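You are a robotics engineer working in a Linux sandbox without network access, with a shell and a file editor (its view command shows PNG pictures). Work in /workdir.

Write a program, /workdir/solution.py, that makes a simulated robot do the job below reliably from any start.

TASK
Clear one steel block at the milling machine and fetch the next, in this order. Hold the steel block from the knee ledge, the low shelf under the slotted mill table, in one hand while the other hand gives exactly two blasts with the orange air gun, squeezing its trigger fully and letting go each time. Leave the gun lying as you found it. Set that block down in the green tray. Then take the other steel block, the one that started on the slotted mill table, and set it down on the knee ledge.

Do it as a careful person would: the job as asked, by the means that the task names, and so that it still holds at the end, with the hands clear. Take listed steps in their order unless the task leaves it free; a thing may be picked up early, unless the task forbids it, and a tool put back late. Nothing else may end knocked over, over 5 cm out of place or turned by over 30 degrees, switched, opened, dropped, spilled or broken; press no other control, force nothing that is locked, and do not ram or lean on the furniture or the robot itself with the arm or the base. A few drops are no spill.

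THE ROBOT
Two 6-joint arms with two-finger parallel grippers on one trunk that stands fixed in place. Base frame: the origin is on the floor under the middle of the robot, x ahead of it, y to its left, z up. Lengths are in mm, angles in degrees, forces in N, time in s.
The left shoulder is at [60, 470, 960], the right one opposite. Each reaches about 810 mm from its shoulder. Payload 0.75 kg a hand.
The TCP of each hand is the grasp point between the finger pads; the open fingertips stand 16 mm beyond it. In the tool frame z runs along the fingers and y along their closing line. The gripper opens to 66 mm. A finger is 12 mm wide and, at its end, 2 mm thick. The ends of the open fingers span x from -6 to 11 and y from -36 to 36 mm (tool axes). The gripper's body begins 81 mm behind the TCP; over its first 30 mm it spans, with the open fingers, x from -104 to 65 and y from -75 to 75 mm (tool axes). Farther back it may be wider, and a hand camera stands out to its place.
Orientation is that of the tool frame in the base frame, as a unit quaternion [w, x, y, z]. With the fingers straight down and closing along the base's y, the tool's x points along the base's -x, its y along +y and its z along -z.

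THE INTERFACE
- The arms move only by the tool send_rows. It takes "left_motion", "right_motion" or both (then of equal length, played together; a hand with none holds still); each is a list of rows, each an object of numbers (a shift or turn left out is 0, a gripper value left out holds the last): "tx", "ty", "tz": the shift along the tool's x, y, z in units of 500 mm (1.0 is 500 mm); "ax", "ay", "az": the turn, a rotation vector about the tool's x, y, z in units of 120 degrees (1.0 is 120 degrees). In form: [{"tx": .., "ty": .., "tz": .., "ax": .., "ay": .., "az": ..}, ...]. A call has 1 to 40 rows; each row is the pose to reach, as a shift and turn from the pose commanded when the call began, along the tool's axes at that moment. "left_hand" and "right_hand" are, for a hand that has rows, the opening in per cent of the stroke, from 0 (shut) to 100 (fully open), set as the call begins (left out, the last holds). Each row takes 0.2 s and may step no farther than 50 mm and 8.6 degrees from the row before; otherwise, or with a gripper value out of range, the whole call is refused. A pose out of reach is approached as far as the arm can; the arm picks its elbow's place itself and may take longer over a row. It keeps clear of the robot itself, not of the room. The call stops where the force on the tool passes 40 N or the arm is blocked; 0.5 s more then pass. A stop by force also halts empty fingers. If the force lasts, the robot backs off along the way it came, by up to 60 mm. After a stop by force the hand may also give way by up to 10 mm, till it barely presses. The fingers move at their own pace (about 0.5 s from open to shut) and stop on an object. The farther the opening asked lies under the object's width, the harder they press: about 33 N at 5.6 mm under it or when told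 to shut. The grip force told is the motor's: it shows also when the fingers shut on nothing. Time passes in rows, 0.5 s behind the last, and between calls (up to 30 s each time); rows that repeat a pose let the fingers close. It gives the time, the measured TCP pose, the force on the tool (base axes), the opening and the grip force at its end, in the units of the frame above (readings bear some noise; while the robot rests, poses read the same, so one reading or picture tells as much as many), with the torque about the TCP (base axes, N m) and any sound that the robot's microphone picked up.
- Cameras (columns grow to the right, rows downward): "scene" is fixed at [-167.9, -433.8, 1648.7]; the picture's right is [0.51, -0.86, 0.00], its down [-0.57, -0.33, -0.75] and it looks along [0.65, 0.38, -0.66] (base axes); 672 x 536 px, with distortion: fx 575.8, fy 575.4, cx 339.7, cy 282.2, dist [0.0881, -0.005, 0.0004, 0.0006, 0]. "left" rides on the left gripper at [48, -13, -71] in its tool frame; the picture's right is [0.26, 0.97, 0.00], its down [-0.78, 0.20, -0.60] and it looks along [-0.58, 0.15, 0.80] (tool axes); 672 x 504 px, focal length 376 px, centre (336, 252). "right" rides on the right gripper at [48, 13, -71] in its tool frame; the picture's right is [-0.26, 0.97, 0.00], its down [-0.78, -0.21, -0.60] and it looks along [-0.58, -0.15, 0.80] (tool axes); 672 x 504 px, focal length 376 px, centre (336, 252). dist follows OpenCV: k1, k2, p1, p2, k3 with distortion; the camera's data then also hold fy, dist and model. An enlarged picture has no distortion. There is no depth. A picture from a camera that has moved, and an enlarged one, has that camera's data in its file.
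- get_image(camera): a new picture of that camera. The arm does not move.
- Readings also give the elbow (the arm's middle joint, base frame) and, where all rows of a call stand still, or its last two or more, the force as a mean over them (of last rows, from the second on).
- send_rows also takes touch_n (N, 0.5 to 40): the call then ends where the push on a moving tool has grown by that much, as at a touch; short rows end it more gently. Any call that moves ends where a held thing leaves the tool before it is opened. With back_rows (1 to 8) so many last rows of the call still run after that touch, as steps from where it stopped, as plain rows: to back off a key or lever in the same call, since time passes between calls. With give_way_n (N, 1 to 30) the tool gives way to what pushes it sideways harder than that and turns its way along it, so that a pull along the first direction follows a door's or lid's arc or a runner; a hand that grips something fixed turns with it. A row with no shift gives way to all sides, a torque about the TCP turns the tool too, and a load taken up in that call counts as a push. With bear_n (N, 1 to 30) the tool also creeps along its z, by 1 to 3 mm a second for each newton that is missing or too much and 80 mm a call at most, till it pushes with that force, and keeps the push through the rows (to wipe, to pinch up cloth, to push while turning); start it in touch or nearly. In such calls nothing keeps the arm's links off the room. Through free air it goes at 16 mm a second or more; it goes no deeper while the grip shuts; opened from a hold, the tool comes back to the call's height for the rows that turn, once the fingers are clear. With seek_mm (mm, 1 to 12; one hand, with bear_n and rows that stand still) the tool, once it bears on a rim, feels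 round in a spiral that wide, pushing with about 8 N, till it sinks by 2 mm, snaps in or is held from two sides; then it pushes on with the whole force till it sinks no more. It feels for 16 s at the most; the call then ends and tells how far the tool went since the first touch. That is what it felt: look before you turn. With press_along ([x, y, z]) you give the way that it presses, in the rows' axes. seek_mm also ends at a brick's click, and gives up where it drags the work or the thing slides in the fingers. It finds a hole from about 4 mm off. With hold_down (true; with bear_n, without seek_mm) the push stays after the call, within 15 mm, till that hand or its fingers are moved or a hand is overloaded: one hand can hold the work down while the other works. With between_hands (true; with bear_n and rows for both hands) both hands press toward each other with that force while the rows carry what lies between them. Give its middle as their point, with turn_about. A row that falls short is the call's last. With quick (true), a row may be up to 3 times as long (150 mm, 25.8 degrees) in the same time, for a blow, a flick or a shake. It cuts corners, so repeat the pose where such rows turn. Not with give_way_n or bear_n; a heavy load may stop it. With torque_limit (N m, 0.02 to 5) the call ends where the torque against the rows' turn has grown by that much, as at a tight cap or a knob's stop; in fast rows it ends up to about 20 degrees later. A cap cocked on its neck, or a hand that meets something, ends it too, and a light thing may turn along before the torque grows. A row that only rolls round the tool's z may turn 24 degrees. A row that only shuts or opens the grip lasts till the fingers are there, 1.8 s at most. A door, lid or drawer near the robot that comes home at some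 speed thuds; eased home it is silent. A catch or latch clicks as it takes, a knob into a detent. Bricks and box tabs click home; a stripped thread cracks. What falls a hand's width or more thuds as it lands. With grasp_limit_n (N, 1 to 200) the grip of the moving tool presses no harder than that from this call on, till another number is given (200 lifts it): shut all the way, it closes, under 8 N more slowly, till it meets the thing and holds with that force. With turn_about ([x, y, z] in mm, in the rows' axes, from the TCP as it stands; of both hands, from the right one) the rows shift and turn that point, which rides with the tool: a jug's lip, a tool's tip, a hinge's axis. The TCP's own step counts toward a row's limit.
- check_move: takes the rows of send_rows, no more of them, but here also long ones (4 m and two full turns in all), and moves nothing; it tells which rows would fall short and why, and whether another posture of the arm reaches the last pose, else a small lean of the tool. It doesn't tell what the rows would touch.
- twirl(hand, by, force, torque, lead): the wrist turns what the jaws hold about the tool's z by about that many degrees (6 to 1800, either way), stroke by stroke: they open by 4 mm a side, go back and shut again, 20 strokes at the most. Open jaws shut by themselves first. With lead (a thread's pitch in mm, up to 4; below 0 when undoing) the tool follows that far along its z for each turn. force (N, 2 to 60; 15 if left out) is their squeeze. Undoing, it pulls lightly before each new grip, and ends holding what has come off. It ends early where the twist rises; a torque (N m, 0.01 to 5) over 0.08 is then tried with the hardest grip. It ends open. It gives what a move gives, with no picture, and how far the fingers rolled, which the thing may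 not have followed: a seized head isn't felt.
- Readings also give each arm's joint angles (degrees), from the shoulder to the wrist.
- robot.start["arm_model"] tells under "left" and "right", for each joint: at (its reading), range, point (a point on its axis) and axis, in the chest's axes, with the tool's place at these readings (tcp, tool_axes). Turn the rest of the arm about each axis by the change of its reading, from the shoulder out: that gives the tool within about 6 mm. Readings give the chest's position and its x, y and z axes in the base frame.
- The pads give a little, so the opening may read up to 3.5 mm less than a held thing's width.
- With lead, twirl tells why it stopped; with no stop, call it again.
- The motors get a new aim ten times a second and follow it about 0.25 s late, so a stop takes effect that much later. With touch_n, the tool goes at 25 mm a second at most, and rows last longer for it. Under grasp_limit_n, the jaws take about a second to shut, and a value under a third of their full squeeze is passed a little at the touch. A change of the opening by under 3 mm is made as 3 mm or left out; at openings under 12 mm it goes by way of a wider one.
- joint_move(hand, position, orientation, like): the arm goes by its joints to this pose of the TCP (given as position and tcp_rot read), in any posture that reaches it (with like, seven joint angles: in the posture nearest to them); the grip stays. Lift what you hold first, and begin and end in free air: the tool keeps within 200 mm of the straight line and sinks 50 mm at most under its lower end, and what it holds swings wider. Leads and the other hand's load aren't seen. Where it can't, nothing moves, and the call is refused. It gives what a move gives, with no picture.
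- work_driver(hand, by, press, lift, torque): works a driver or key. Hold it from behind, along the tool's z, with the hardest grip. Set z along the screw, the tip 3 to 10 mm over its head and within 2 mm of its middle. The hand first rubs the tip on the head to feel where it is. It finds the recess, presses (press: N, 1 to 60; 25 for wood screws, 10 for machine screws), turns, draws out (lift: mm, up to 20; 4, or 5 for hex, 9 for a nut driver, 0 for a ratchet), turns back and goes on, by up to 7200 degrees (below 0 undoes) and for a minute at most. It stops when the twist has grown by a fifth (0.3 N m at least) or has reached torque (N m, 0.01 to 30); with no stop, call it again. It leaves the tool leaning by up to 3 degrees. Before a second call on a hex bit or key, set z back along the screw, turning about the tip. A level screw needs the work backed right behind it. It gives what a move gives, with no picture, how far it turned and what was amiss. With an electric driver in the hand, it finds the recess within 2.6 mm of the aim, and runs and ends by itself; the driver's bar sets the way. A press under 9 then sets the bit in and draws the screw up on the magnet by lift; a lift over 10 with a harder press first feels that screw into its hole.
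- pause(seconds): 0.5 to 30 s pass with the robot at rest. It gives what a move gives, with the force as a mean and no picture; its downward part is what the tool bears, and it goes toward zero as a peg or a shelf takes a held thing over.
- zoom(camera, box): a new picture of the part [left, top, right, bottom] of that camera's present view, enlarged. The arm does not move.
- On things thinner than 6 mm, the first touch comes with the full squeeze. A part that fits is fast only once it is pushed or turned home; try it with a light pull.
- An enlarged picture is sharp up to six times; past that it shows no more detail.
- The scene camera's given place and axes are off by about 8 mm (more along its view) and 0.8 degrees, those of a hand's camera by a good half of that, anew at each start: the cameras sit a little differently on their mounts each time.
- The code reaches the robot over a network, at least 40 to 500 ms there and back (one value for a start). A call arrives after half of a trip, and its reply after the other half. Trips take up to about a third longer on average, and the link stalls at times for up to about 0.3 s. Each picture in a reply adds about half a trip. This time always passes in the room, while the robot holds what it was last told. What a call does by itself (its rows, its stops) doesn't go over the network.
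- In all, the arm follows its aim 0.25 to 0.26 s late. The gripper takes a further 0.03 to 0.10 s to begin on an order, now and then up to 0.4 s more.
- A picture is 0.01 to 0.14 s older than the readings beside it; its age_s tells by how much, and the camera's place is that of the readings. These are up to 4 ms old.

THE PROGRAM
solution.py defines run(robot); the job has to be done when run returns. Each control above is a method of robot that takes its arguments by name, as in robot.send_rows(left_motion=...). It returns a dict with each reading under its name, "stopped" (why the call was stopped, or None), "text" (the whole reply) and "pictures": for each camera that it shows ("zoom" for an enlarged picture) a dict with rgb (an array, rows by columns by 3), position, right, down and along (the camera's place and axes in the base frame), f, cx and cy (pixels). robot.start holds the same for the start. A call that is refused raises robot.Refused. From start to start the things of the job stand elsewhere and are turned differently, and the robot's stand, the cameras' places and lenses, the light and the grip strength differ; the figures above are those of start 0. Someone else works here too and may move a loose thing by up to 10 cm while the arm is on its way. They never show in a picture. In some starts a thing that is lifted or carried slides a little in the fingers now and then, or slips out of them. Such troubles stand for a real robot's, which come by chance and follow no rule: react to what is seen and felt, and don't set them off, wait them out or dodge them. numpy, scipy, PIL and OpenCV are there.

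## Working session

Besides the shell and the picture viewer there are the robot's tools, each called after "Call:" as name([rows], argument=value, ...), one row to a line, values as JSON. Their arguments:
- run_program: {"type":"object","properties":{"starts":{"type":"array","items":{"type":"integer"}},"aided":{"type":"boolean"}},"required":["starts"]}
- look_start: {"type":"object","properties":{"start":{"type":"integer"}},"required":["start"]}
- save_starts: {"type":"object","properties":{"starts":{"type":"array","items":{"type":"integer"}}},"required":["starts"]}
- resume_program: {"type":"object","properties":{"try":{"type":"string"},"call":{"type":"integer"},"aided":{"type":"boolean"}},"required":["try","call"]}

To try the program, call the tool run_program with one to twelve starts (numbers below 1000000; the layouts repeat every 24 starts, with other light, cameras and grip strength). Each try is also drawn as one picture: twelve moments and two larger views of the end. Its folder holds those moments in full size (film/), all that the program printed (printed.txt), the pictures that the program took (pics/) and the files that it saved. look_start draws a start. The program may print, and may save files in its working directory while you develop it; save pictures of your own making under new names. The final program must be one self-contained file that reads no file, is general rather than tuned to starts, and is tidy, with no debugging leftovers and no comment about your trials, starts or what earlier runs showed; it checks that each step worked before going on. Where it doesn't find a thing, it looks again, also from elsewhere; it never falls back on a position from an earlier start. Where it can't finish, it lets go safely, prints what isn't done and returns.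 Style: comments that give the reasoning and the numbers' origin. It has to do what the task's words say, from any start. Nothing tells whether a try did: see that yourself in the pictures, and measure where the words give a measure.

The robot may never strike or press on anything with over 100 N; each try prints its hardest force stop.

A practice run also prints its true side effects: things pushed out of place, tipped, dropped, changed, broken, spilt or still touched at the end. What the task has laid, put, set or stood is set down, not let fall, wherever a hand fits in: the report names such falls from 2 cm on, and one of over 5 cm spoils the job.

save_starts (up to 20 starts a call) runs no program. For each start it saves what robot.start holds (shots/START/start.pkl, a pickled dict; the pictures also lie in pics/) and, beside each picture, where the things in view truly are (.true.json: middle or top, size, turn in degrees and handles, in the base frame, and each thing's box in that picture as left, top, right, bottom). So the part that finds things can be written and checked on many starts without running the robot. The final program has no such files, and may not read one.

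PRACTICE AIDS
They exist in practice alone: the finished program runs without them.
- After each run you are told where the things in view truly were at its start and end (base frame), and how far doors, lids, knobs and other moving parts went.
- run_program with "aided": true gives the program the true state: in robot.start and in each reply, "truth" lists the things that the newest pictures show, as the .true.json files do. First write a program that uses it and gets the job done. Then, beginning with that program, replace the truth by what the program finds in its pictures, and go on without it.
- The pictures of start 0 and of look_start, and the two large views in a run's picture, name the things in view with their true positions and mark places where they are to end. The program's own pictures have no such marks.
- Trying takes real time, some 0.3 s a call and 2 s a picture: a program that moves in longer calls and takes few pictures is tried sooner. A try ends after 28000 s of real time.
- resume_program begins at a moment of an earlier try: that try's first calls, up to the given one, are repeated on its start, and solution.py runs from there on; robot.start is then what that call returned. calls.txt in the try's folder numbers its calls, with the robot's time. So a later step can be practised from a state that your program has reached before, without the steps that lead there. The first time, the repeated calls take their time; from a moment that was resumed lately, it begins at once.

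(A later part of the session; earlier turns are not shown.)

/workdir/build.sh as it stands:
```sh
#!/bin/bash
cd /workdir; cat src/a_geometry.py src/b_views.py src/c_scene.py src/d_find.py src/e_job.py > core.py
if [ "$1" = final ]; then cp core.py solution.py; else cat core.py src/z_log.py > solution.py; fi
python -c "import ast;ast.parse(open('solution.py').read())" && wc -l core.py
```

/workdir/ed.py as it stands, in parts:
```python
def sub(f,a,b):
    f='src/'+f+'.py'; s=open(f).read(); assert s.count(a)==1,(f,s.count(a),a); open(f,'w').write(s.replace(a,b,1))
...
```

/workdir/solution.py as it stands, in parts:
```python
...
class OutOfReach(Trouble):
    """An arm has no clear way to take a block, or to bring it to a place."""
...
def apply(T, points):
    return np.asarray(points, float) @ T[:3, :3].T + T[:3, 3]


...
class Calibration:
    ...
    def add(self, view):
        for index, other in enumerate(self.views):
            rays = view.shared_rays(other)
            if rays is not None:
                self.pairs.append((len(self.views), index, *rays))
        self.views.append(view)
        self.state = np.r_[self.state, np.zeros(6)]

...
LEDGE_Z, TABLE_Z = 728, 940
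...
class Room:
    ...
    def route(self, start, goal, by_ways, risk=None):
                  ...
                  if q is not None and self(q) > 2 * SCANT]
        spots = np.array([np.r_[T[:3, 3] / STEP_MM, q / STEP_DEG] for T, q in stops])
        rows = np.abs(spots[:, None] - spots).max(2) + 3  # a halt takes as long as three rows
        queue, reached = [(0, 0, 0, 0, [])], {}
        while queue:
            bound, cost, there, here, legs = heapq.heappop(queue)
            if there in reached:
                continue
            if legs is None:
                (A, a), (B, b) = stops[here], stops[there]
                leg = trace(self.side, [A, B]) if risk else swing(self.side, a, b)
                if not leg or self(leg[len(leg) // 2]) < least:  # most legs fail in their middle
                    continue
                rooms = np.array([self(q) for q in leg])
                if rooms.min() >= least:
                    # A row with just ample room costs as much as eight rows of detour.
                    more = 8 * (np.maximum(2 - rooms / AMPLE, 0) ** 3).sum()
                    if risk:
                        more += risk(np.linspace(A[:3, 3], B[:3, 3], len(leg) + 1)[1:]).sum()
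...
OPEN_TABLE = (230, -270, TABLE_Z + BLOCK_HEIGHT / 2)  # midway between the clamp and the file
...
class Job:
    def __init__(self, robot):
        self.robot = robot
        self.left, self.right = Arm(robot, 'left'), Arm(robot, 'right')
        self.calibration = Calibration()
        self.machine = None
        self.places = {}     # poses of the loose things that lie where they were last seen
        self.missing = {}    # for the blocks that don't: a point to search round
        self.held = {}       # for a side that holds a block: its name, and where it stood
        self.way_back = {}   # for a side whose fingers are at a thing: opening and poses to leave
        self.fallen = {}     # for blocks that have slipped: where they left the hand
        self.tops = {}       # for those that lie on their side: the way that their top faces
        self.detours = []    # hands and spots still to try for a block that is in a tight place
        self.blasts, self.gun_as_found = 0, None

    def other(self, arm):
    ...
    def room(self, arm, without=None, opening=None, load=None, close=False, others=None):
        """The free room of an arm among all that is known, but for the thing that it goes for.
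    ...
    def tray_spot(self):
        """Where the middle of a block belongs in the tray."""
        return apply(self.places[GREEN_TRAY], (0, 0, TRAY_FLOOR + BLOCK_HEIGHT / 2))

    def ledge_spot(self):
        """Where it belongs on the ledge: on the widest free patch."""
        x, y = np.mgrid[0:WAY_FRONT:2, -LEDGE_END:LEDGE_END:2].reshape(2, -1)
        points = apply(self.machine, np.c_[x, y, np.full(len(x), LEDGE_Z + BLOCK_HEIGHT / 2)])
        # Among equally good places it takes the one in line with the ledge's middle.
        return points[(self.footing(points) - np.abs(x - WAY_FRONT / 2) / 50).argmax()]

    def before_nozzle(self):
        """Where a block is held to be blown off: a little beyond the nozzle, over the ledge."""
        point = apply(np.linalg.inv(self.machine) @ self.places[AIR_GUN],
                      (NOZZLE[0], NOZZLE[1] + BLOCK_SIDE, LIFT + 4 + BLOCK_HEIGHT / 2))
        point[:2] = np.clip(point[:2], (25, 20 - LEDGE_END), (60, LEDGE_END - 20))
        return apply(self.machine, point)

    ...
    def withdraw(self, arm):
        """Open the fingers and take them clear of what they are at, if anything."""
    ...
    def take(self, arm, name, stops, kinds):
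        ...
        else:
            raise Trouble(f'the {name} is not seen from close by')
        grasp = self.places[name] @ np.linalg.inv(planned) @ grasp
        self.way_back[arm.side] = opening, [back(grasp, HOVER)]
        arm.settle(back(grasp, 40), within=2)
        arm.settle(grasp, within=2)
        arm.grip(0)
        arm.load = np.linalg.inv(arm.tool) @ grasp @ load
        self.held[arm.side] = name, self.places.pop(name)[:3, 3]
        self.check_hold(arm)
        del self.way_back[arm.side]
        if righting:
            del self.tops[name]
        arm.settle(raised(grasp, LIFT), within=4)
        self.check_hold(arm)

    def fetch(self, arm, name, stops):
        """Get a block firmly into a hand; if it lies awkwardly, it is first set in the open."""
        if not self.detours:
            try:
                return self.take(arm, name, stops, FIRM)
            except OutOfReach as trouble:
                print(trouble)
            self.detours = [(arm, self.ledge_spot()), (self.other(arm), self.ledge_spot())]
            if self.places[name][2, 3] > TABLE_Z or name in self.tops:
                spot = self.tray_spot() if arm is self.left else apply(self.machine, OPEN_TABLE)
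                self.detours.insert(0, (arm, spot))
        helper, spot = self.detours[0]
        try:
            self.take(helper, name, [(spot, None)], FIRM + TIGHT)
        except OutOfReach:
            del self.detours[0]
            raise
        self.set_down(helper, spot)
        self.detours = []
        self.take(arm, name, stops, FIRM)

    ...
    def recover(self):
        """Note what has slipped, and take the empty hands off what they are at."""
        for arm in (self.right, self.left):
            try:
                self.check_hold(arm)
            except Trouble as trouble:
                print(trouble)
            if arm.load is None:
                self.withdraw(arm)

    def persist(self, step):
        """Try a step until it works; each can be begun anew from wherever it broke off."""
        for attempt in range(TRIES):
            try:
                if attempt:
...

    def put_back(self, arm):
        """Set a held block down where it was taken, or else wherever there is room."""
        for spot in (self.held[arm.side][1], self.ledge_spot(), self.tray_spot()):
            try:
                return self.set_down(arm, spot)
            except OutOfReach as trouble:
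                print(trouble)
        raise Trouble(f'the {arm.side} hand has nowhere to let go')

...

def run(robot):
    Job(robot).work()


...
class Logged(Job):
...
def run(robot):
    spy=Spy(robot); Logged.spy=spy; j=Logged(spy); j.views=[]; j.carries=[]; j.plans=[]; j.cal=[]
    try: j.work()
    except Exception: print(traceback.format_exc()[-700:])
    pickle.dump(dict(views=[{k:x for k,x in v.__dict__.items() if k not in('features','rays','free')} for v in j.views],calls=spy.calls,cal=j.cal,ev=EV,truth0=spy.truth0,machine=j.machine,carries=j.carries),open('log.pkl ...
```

```bash
cd /workdir && cat ed.py && python - <<'E'
from ed import *
sub('e_job',"""        self.detours = []    # hands and spots still to try for a block that is in a tight place
""","""        self.detours = []    # hands and spots still to try for a block that is in a tight place
        self.stuck = set()   # sides that have found no way on with the grasp that they have
""")
sub('e_job',"""    def before_nozzle(self):""","""    def open_spot(self, arm):
        \"\"\"A place on the table where that hand can come at a block from any side.\"\"\"
        return self.tray_spot() if arm is self.left else apply(self.machine, OPEN_TABLE)

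    def before_nozzle(self):""")
sub('e_job',"""                spot = self.tray_spot() if arm is self.left else apply(self.machine, OPEN_TABLE)
                self.detours.insert(0, (arm, spot))
""","""                self.detours.insert(0, (arm, self.open_spot(arm)))
""")
sub('e_job',"""        self.held[arm.side] = name, self.places.pop(name)[:3, 3]
""","""        self.held[arm.side] = name, self.places.pop(name)[:3, 3]
        self.stuck.discard(arm.side)
""")
sub('e_job',"""        if legs is None:
            raise OutOfReach(f'no clear way for the {name}')
""","""        if legs is None:  # a tight way may be lost by the few mm that a grasp is off its plan
            self.stuck.add(arm.side)
            raise OutOfReach(f'no clear way for the {name}')
""")
sub('e_job',"""        \"\"\"Note what has slipped, and take the empty hands off what they are at.\"\"\"
""","""        \"\"\"Note what has slipped, take the empty hands off what they are at, free stuck ones.\"\"\"
""")
sub('e_job',"""            if arm.load is None:
                self.withdraw(arm)

    def persist""","""            if arm.load is None:
                self.withdraw(arm)
            elif arm.side in self.stuck:  # in the open, the block can be taken in another way
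                from_table = self.held[arm.side][1][2] > TABLE_Z
                self.put_back(arm, self.open_spot(arm) if from_table else self.ledge_spot())

    def persist""")
sub('e_job',"""    def put_back(self, arm):
        \"\"\"Set a held block down where it was taken, or else wherever there is room.\"\"\"
        for spot in (self.held[arm.side][1], self.ledge_spot(), self.tray_spot()):
""","""    def put_back(self, arm, *spots):
        \"\"\"Set a held block down at a spot given, where it was taken or wherever there is room.\"\"\"
        for spot in (*spots, self.held[arm.side][1], self.ledge_spot(), self.tray_spot()):
""")
E
./build.sh final; awk 'length>100' solution.py; diff my/solution_v8.py solution.py
```

```text
def sub(f,a,b):
    f='src/'+f+'.py'; s=open(f).read(); assert s.count(a)==1,(f,s.count(a),a); open(f,'w').write(s.replace(a,b,1))
def between(f,a,b,new):
    f='src/'+f+'.py'; s=open(f).read(); i=s.index(a); j=s.index(b,i) if b else len(s); open(f,'w').write(s[:i]+new+s[j:])
1389 core.py
780a781
>         self.stuck = set()   # sides that have found no way on with the grasp that they have
1098a1100,1103
>     def open_spot(self, arm):
>         """A place on the table where that hand can come at a block from any side."""
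>         return self.tray_spot() if arm is self.left else apply(self.machine, OPEN_TABLE)
> 
1178a1184
>         self.stuck.discard(arm.side)
1195,1196c1201
<                 spot = self.tray_spot() if arm is self.left else apply(self.machine, OPEN_TABLE)
<                 self.detours.insert(0, (arm, spot))
---
>                 self.detours.insert(0, (arm, self.open_spot(arm)))
1220c1225,1226
<         if legs is None:
---
>         if legs is None:  # a tight way may be lost by the few mm that a grasp is off its plan
>             self.stuck.add(arm.side)
1324c1330
<         """Note what has slipped, and take the empty hands off what they are at."""
---
>         """Note what has slipped, take the empty hands off what they are at, free stuck ones."""
1331a1338,1340
>             elif arm.side in self.stuck:  # in the open, the block can be taken in another way
>                 from_table = self.held[arm.side][1][2] > TABLE_Z
>                 self.put_back(arm, self.open_spot(arm) if from_table else self.ledge_spot())
1345,1347c1354,1356
<     def put_back(self, arm):
<         """Set a held block down where it was taken, or else wherever there is room."""
<         for spot in (self.held[arm.side][1], self.ledge_spot(), self.tray_spot()):
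---
>     def put_back(self, arm, *spots):
>         """Set a held block down at a spot given, where it was taken or wherever there is room."""
>         for spot in (*spots, self.held[arm.side][1], self.ledge_spot(), self.tray_spot()):
```

```bash
cd /workdir && ./build.sh && python - <<'E'
s=open('solution.py').read()
s=s.replace("def run(robot):\n    spy=","""class Forced(Logged):
    seen=set()
    def plan_carry(s,arm,name,load,start,stances,lift):
        import sys
        f=sys._getframe(1)
        if f.f_code.co_name=='carry':
            key=[g for g in ('blow_off','deliver') if any(x.name==g for x in traceback.extract_stack())]
            if key and (key[0],name) not in s.seen:
                s.seen.add((key[0],name)); return None,None,math.inf
        return super().plan_carry(arm,name,load,start,stances,lift)
def run(robot):
    spy=""").replace("j=Logged(spy)","j=Forced(spy)")
open('solution.py','w').write(s)
E
tail -18 solution.py | cut -c1-150
```

```text
1389 core.py
        return super().carry(arm,point,others)
    def plan_grasp(s,arm,name,stops,kinds,shunned):
        r=super().plan_grasp(arm,name,stops,kinds,shunned); s.plans.append((r,s.places[name].copy())); return r
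class Forced(Logged):
    seen=set()
    def plan_carry(s,arm,name,load,start,stances,lift):
        import sys
        f=sys._getframe(1)
        if f.f_code.co_name=='carry':
            key=[g for g in ('blow_off','deliver') if any(x.name==g for x in traceback.extract_stack())]
            if key and (key[0],name) not in s.seen:
                s.seen.add((key[0],name)); return None,None,math.inf
        return super().plan_carry(arm,name,load,start,stances,lift)
def run(robot):
    spy=Spy(robot); Logged.spy=spy; j=Forced(spy); j.views=[]; j.carries=[]; j.plans=[]; j.cal=[]
    try: j.work()
    except Exception: print(traceback.format_exc()[-700:])
    pickle.dump(dict(views=[{k:x for k,x in v.__dict__.items() if k not in('features','rays','free')} for v in j.views],calls=spy.calls,cal=j.cal,ev=E
```

Call:
run_program(starts=[439,441])

```text
start 439: the program ran to its end; ended at 589 s after 212 calls; force stops 0; side effects: none; picture: runs/040_start439/film.png
truly, at the start (base frame, mm): half-chamfered steel block middle [385.0, -25.0, 746.0], turned -74.0 degrees; orange air gun trigger middle [417.0, -234.0, 738.0], turned to -0.0 degrees (shut 0.0, open 14.0); green tray top [560.0, 106.0, 942.0], turned -91.0 degrees; raw steel block middle [623.0, -333.0, 958.0], turned -55.0 degrees; mill knee ledge top [400.0, -175.0, 728.0], turned -90.0 degrees; flat file middle [631.0, -576.0, 947.0], turned -94.0 degrees; left table handwheel middle [558.0, 386.0, 873.0], turned to 0.0 degrees (shut 0.0, open 360.0); quill lock lever middle [593.0, -298.0, 1332.0], turned to 0.0 degrees (shut 0.0, open 80.0); saddle lock lever middle [463.0, -372.0, 805.0], turned to 0.0 degrees (shut 0.0, open 70.0); spindle middle [625.0, -170.0, 1168.0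], turned to 0.0 degrees (shut 0.0, open 360.0); mains switch middle [458.0, -225.0, 1422.0], turned to 90.0 degrees (shut 0.0, open 90.0); quill middle [625.0, -170.0, 1292.0], slid to -0.0 (shut 0.0, open 60.0); mill table middle [599.0, -146.0, 911.0], slid to 0.0 (shut -60.0, open 60.0); air blow gun middle [402.0, -201.0, 739.0], turned -94.0 degrees; green tray middle [560.0, 106.0, 954.0], turned -90.0 degrees; right table handwheel middle [578.0, -686.0, 858.0], turned to 0.0 degrees (shut 0.0, open 360.0)
truly, at the end (base frame, mm): half-chamfered steel block middle [562.0, 107.0, 962.0], turned -90.0 degrees; orange air gun trigger middle [418.0, -237.0, 738.0], turned to -0.0 degrees (shut 0.0, open 14.0); green tray top [560.0, 106.0, 942.0], turned -91.0 degrees; mill knee ledge top [400.0, -175.0, 728.0], turned -90.0 degrees; flat file middle [631.0, -576.0, 947.0], turned -94.0 degrees; left table handwheel middle [558.0, 386.0, 873.0], turned to 0.0 degrees (shut 0.0, open 360.0); saddle lock lever middle [463.0, -372.0, 805.0], turned to 0.0 degrees (shut 0.0, open 70.0); quill lock lever middle [593.0, -298.0, 1332.0], turned to 0.0 degrees (shut 0.0, open 80.0); mains switch middle [458.0, -225.0, 1422.0], turned to 90.0 degrees (shut 0.0, open 90.0); spindle middle [625.0, -170.0, 1168.0], turned to 0.0 degrees (shut 0.0, open 360.0); green tray middle [560.0, 106.0, 954.0], turned -90.0 degrees
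truly, parts that move: orange air gun trigger turns from 0 (shut) to 14 (open) degrees: -0 at the start, -0 to 14 on the way, -0 at the end; left table handwheel turns from 0 (shut) to 360 (open) degrees: 0 at the start, 0 to 0 on the way, 0 at the end; quill lock lever turns from 0 (shut) to 80 (open) degrees: 0 at the start, 0 to 0 on the way, 0 at the end; saddle lock lever turns from 0 (shut) to 70 (open) degrees: 0 at the start, 0 to 0 on the way, 0 at the end; spindle turns from 0 (shut) to 360 (open) degrees: 0 at the start, 0 to 0 on the way, 0 at the end; mains switch turns from 0 (shut) to 90 (open) degrees: 90 at the start, 90 to 90 on the way, 90 at the end; quill slides from 0 (shut) to 60 (open) mm: -0 at the start, -0 to -0 on the way, -0 at the end; mill table slides from -60 (shut) to 60 (open) mm: 0 at the start, 0 to 0 on the way, 0 at the end
no clear way for the block from the ledge
no clear way for the block from the ledge
no clear way for the block from the table
Done.

start 441: the program ran to its end; ended at 584 s after 212 calls; force stops 0; side effects: none; picture: runs/040_start441/film.png
truly, at the start (base frame, mm): half-chamfered steel block middle [402.0, 79.0, 746.0], turned -93.0 degrees; orange air gun trigger middle [417.0, -134.0, 738.0], turned to -0.0 degrees (shut 0.0, open 14.0); green tray top [560.0, 206.0, 942.0], turned -91.0 degrees; raw steel block middle [625.0, -307.0, 958.0], turned 59.0 degrees; mill knee ledge top [400.0, -75.0, 728.0], turned -90.0 degrees; green tray middle [560.0, 206.0, 954.0], turned -90.0 degrees; spindle middle [625.0, -70.0, 1168.0], turned to 0.0 degrees (shut 0.0, open 360.0); table lock lever middle [470.0, 65.0, 815.0], turned to 0.0 degrees (shut 0.0, open 70.0); saddle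 lock lever middle [463.0, -272.0, 805.0], turned to 0.0 degrees (shut 0.0, open 70.0); quill middle [625.0, -70.0, 1292.0], slid to -0.0 (shut 0.0, open 60.0); air blow gun middle [402.0, -101.0, 739.0], turned -94.0 degrees; mill table middle [599.0, -46.0, 911.0], slid to 0.0 (shut -60.0, open 60.0); flat file middle [631.0, -476.0, 947.0], turned -94.0 degrees
truly, at the end (base frame, mm): half-chamfered steel block middle [563.0, 189.0, 962.0], turned -101.0 degrees; orange air gun trigger middle [416.0, -138.0, 738.0], turned to -0.0 degrees (shut 0.0, open 14.0); green tray top [560.0, 206.0, 942.0], turned -91.0 degrees; raw steel block middle [396.0, 60.0, 746.0], turned 119.0 degrees; mill knee ledge top [400.0, -75.0, 728.0], turned -90.0 degrees; flat file middle [631.0, -476.0, 947.0], turned -94.0 degrees; green tray middle [560.0, 206.0, 954.0], turned -90.0 degrees; saddle lock lever middle [463.0, -272.0, 805.0], turned to 0.0 degrees (shut 0.0, open 70.0); right table handwheel middle [578.0, -586.0, 858.0], turned to 0.0 degrees (shut 0.0, open 360.0)
truly, parts that move: orange air gun trigger turns from 0 (shut) to 14 (open) degrees: -0 at the start, -0 to 14 on the way, -0 at the end; spindle turns from 0 (shut) to 360 (open) degrees: 0 at the start, 0 to 0 on the way, 0 at the end; table lock lever turns from 0 (shut) to 70 (open) degrees: 0 at the start, 0 to 0 on the way, 0 at the end; saddle lock lever turns from 0 (shut) to 70 (open) degrees: 0 at the start, 0 to 0 on the way, 0 at the end; quill slides from 0 (shut) to 60 (open) mm: -0 at the start, -0 to -0 on the way, -0 at the end; mill table slides from -60 (shut) to 60 (open) mm: 0 at the start, 0 to 0 on the way, 0 at the end; left table handwheel turns from 0 (shut) to 360 (open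) degrees: 0 at the start, 0 to 0 on the way, 0 at the end; right table handwheel turns from 0 (shut) to 360 (open) degrees: 0 at the start, 0 to 0 on the way, 0 at the end
no clear way for the block from the ledge
no clear way for the block from the ledge
no clear way for the block from the table
Done.
```

```bash
cd /workdir && ./build.sh final && cp solution.py my/solution_v9.py && rm -rf my/src_v9 && cp -r src my/src_v9 && ls runs/038_start442/pics | grep png | tr '\n' ' ' && python - <<'E'
import glob
from PIL import Image,ImageDraw
fs=sorted(glob.glob('runs/040_start439/pics/*_right.png'))[-1:]
g=sorted(glob.glob('runs/038_start442/pics/*.png'))
g=[f for f in g if int(f.split('/')[-1][:3])>=14 and 'scene' not in f]
g=[f for f in g if 'right' in f][:1]+[f for f in g if int(f.split('/')[-1][:3])>=40][:10]
fs+=g
W=Image.new('RGB',(4*336,3*252))
for i,f in enumerate(fs[:12]):
    im=Image.open(f).convert('RGB').resize((336,252)); ImageDraw.Draw(im).text((4,4),f[14:17]+' '+f.split('/')[-1],fill='yellow',font_size=18); W.paste(im,(i%4*336,i//4*252))
W.save('my/check442.png')
E
```

```text
1389 core.py
000_left.png 000_right.png 000_scene.png 011_right.png 013_right.png 016_right.png 018_right.png 021_right.png 023_right.png 027_left.png 029_left.png 032_left.png 034_left.png 037_left.png 039_left.png 046_left.png 050_left.png 054_left.png 057_left.png 073_right.png 085_right.png 088_right.png 100_right.png 109_left.png 122_left.png 129_right.png 131_right.png 133_right.png 139_right.png 164_right.png 
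```

View /workdir/my/check442.png

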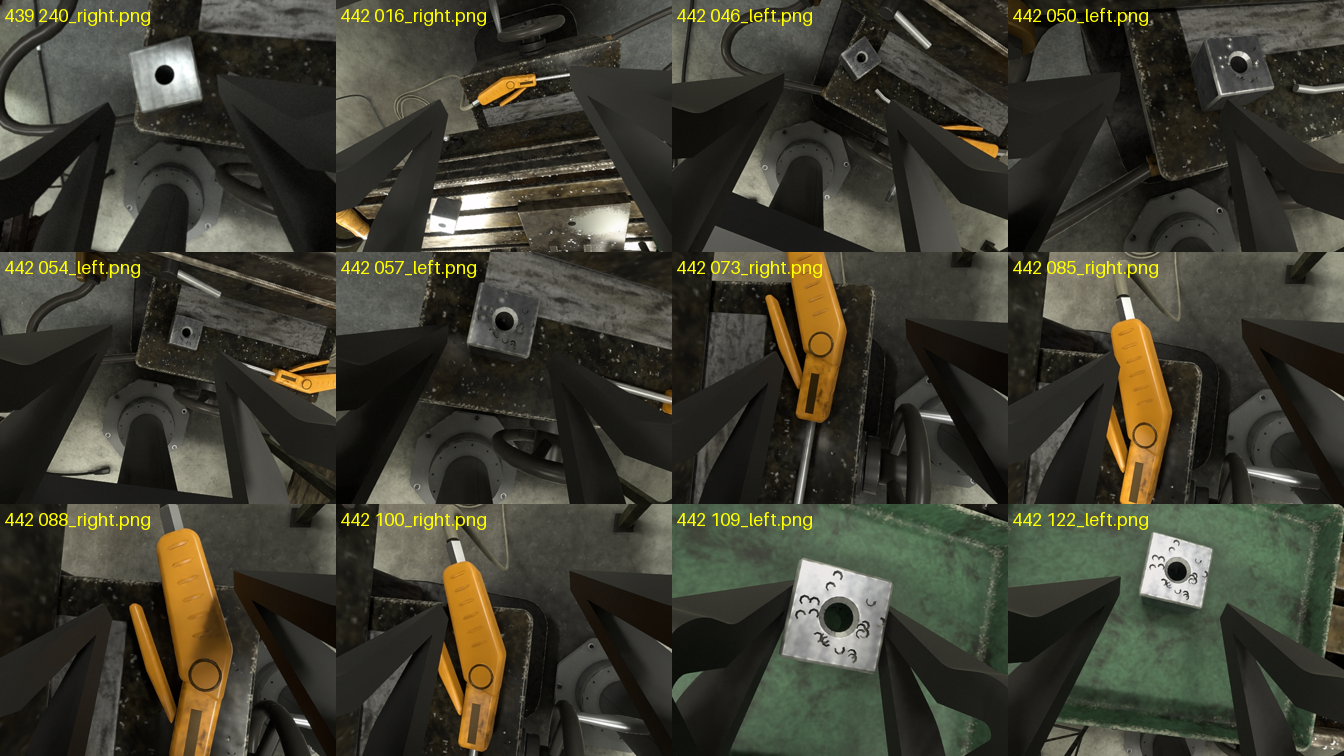

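```bash
cd /workdir && cat runs/038_start442/printed.txt; sed -n 44,102p runs/038_start442/calls.txt | tr '\n' ';'
```

```text
the air gun is not where it was thought to be
Done.
44 184.2 s get_image;45 187.1 s send_rows;46 188.8 s send_rows;47 190.4 s send_rows;48 191.6 s pause;49 193.5 s send_rows;50 194.6 s send_rows;51 195.8 s pause;52 205.1 s send_rows;53 206.0 s send_rows;54 206.9 s send_rows;55 217.9 s send_rows;56 220.2 s send_rows;57 220.4 s get_image;58 223.0 s pause;59 224.2 s pause;60 228.0 s send_rows;61 234.3 s send_rows;62 235.6 s pause;63 238.1 s send_rows;64 239.1 s send_rows;65 249.0 s send_rows;66 250.7 s send_rows;67 250.9 s get_image;68 253.4 s send_rows;69 255.5 s send_rows;70 255.7 s get_image;71 258.9 s send_rows;72 260.1 s pause;73 261.7 s send_rows;74 264.1 s send_rows;75 265.3 s pause;76 266.9 s send_rows;77 268.0 s send_rows;78 268.9 s send_rows;79 270.2 s send_rows;80 272.3 s send_rows;81 272.5 s get_image;82 277.5 s send_rows;83 283.8 s send_rows;84 285.0 s pause;85 300.2 s send_rows;86 302.2 s send_rows;87 306.1 s send_rows;88 306.3 s get_image;89 307.5 s send_rows;90 308.4 s send_rows;91 309.3 s send_rows;92 310.2 s send_rows;93 311.1 s send_rows;94 312.0 s send_rows;95 312.9 s send_rows;96 314.1 s pause;97 315.3 s send_rows;98 317.6 s send_rows;99 318.7 s send_rows;100 318.9 s get_image;101 322.0 s send_rows;102 330.7 s send_rows;
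```

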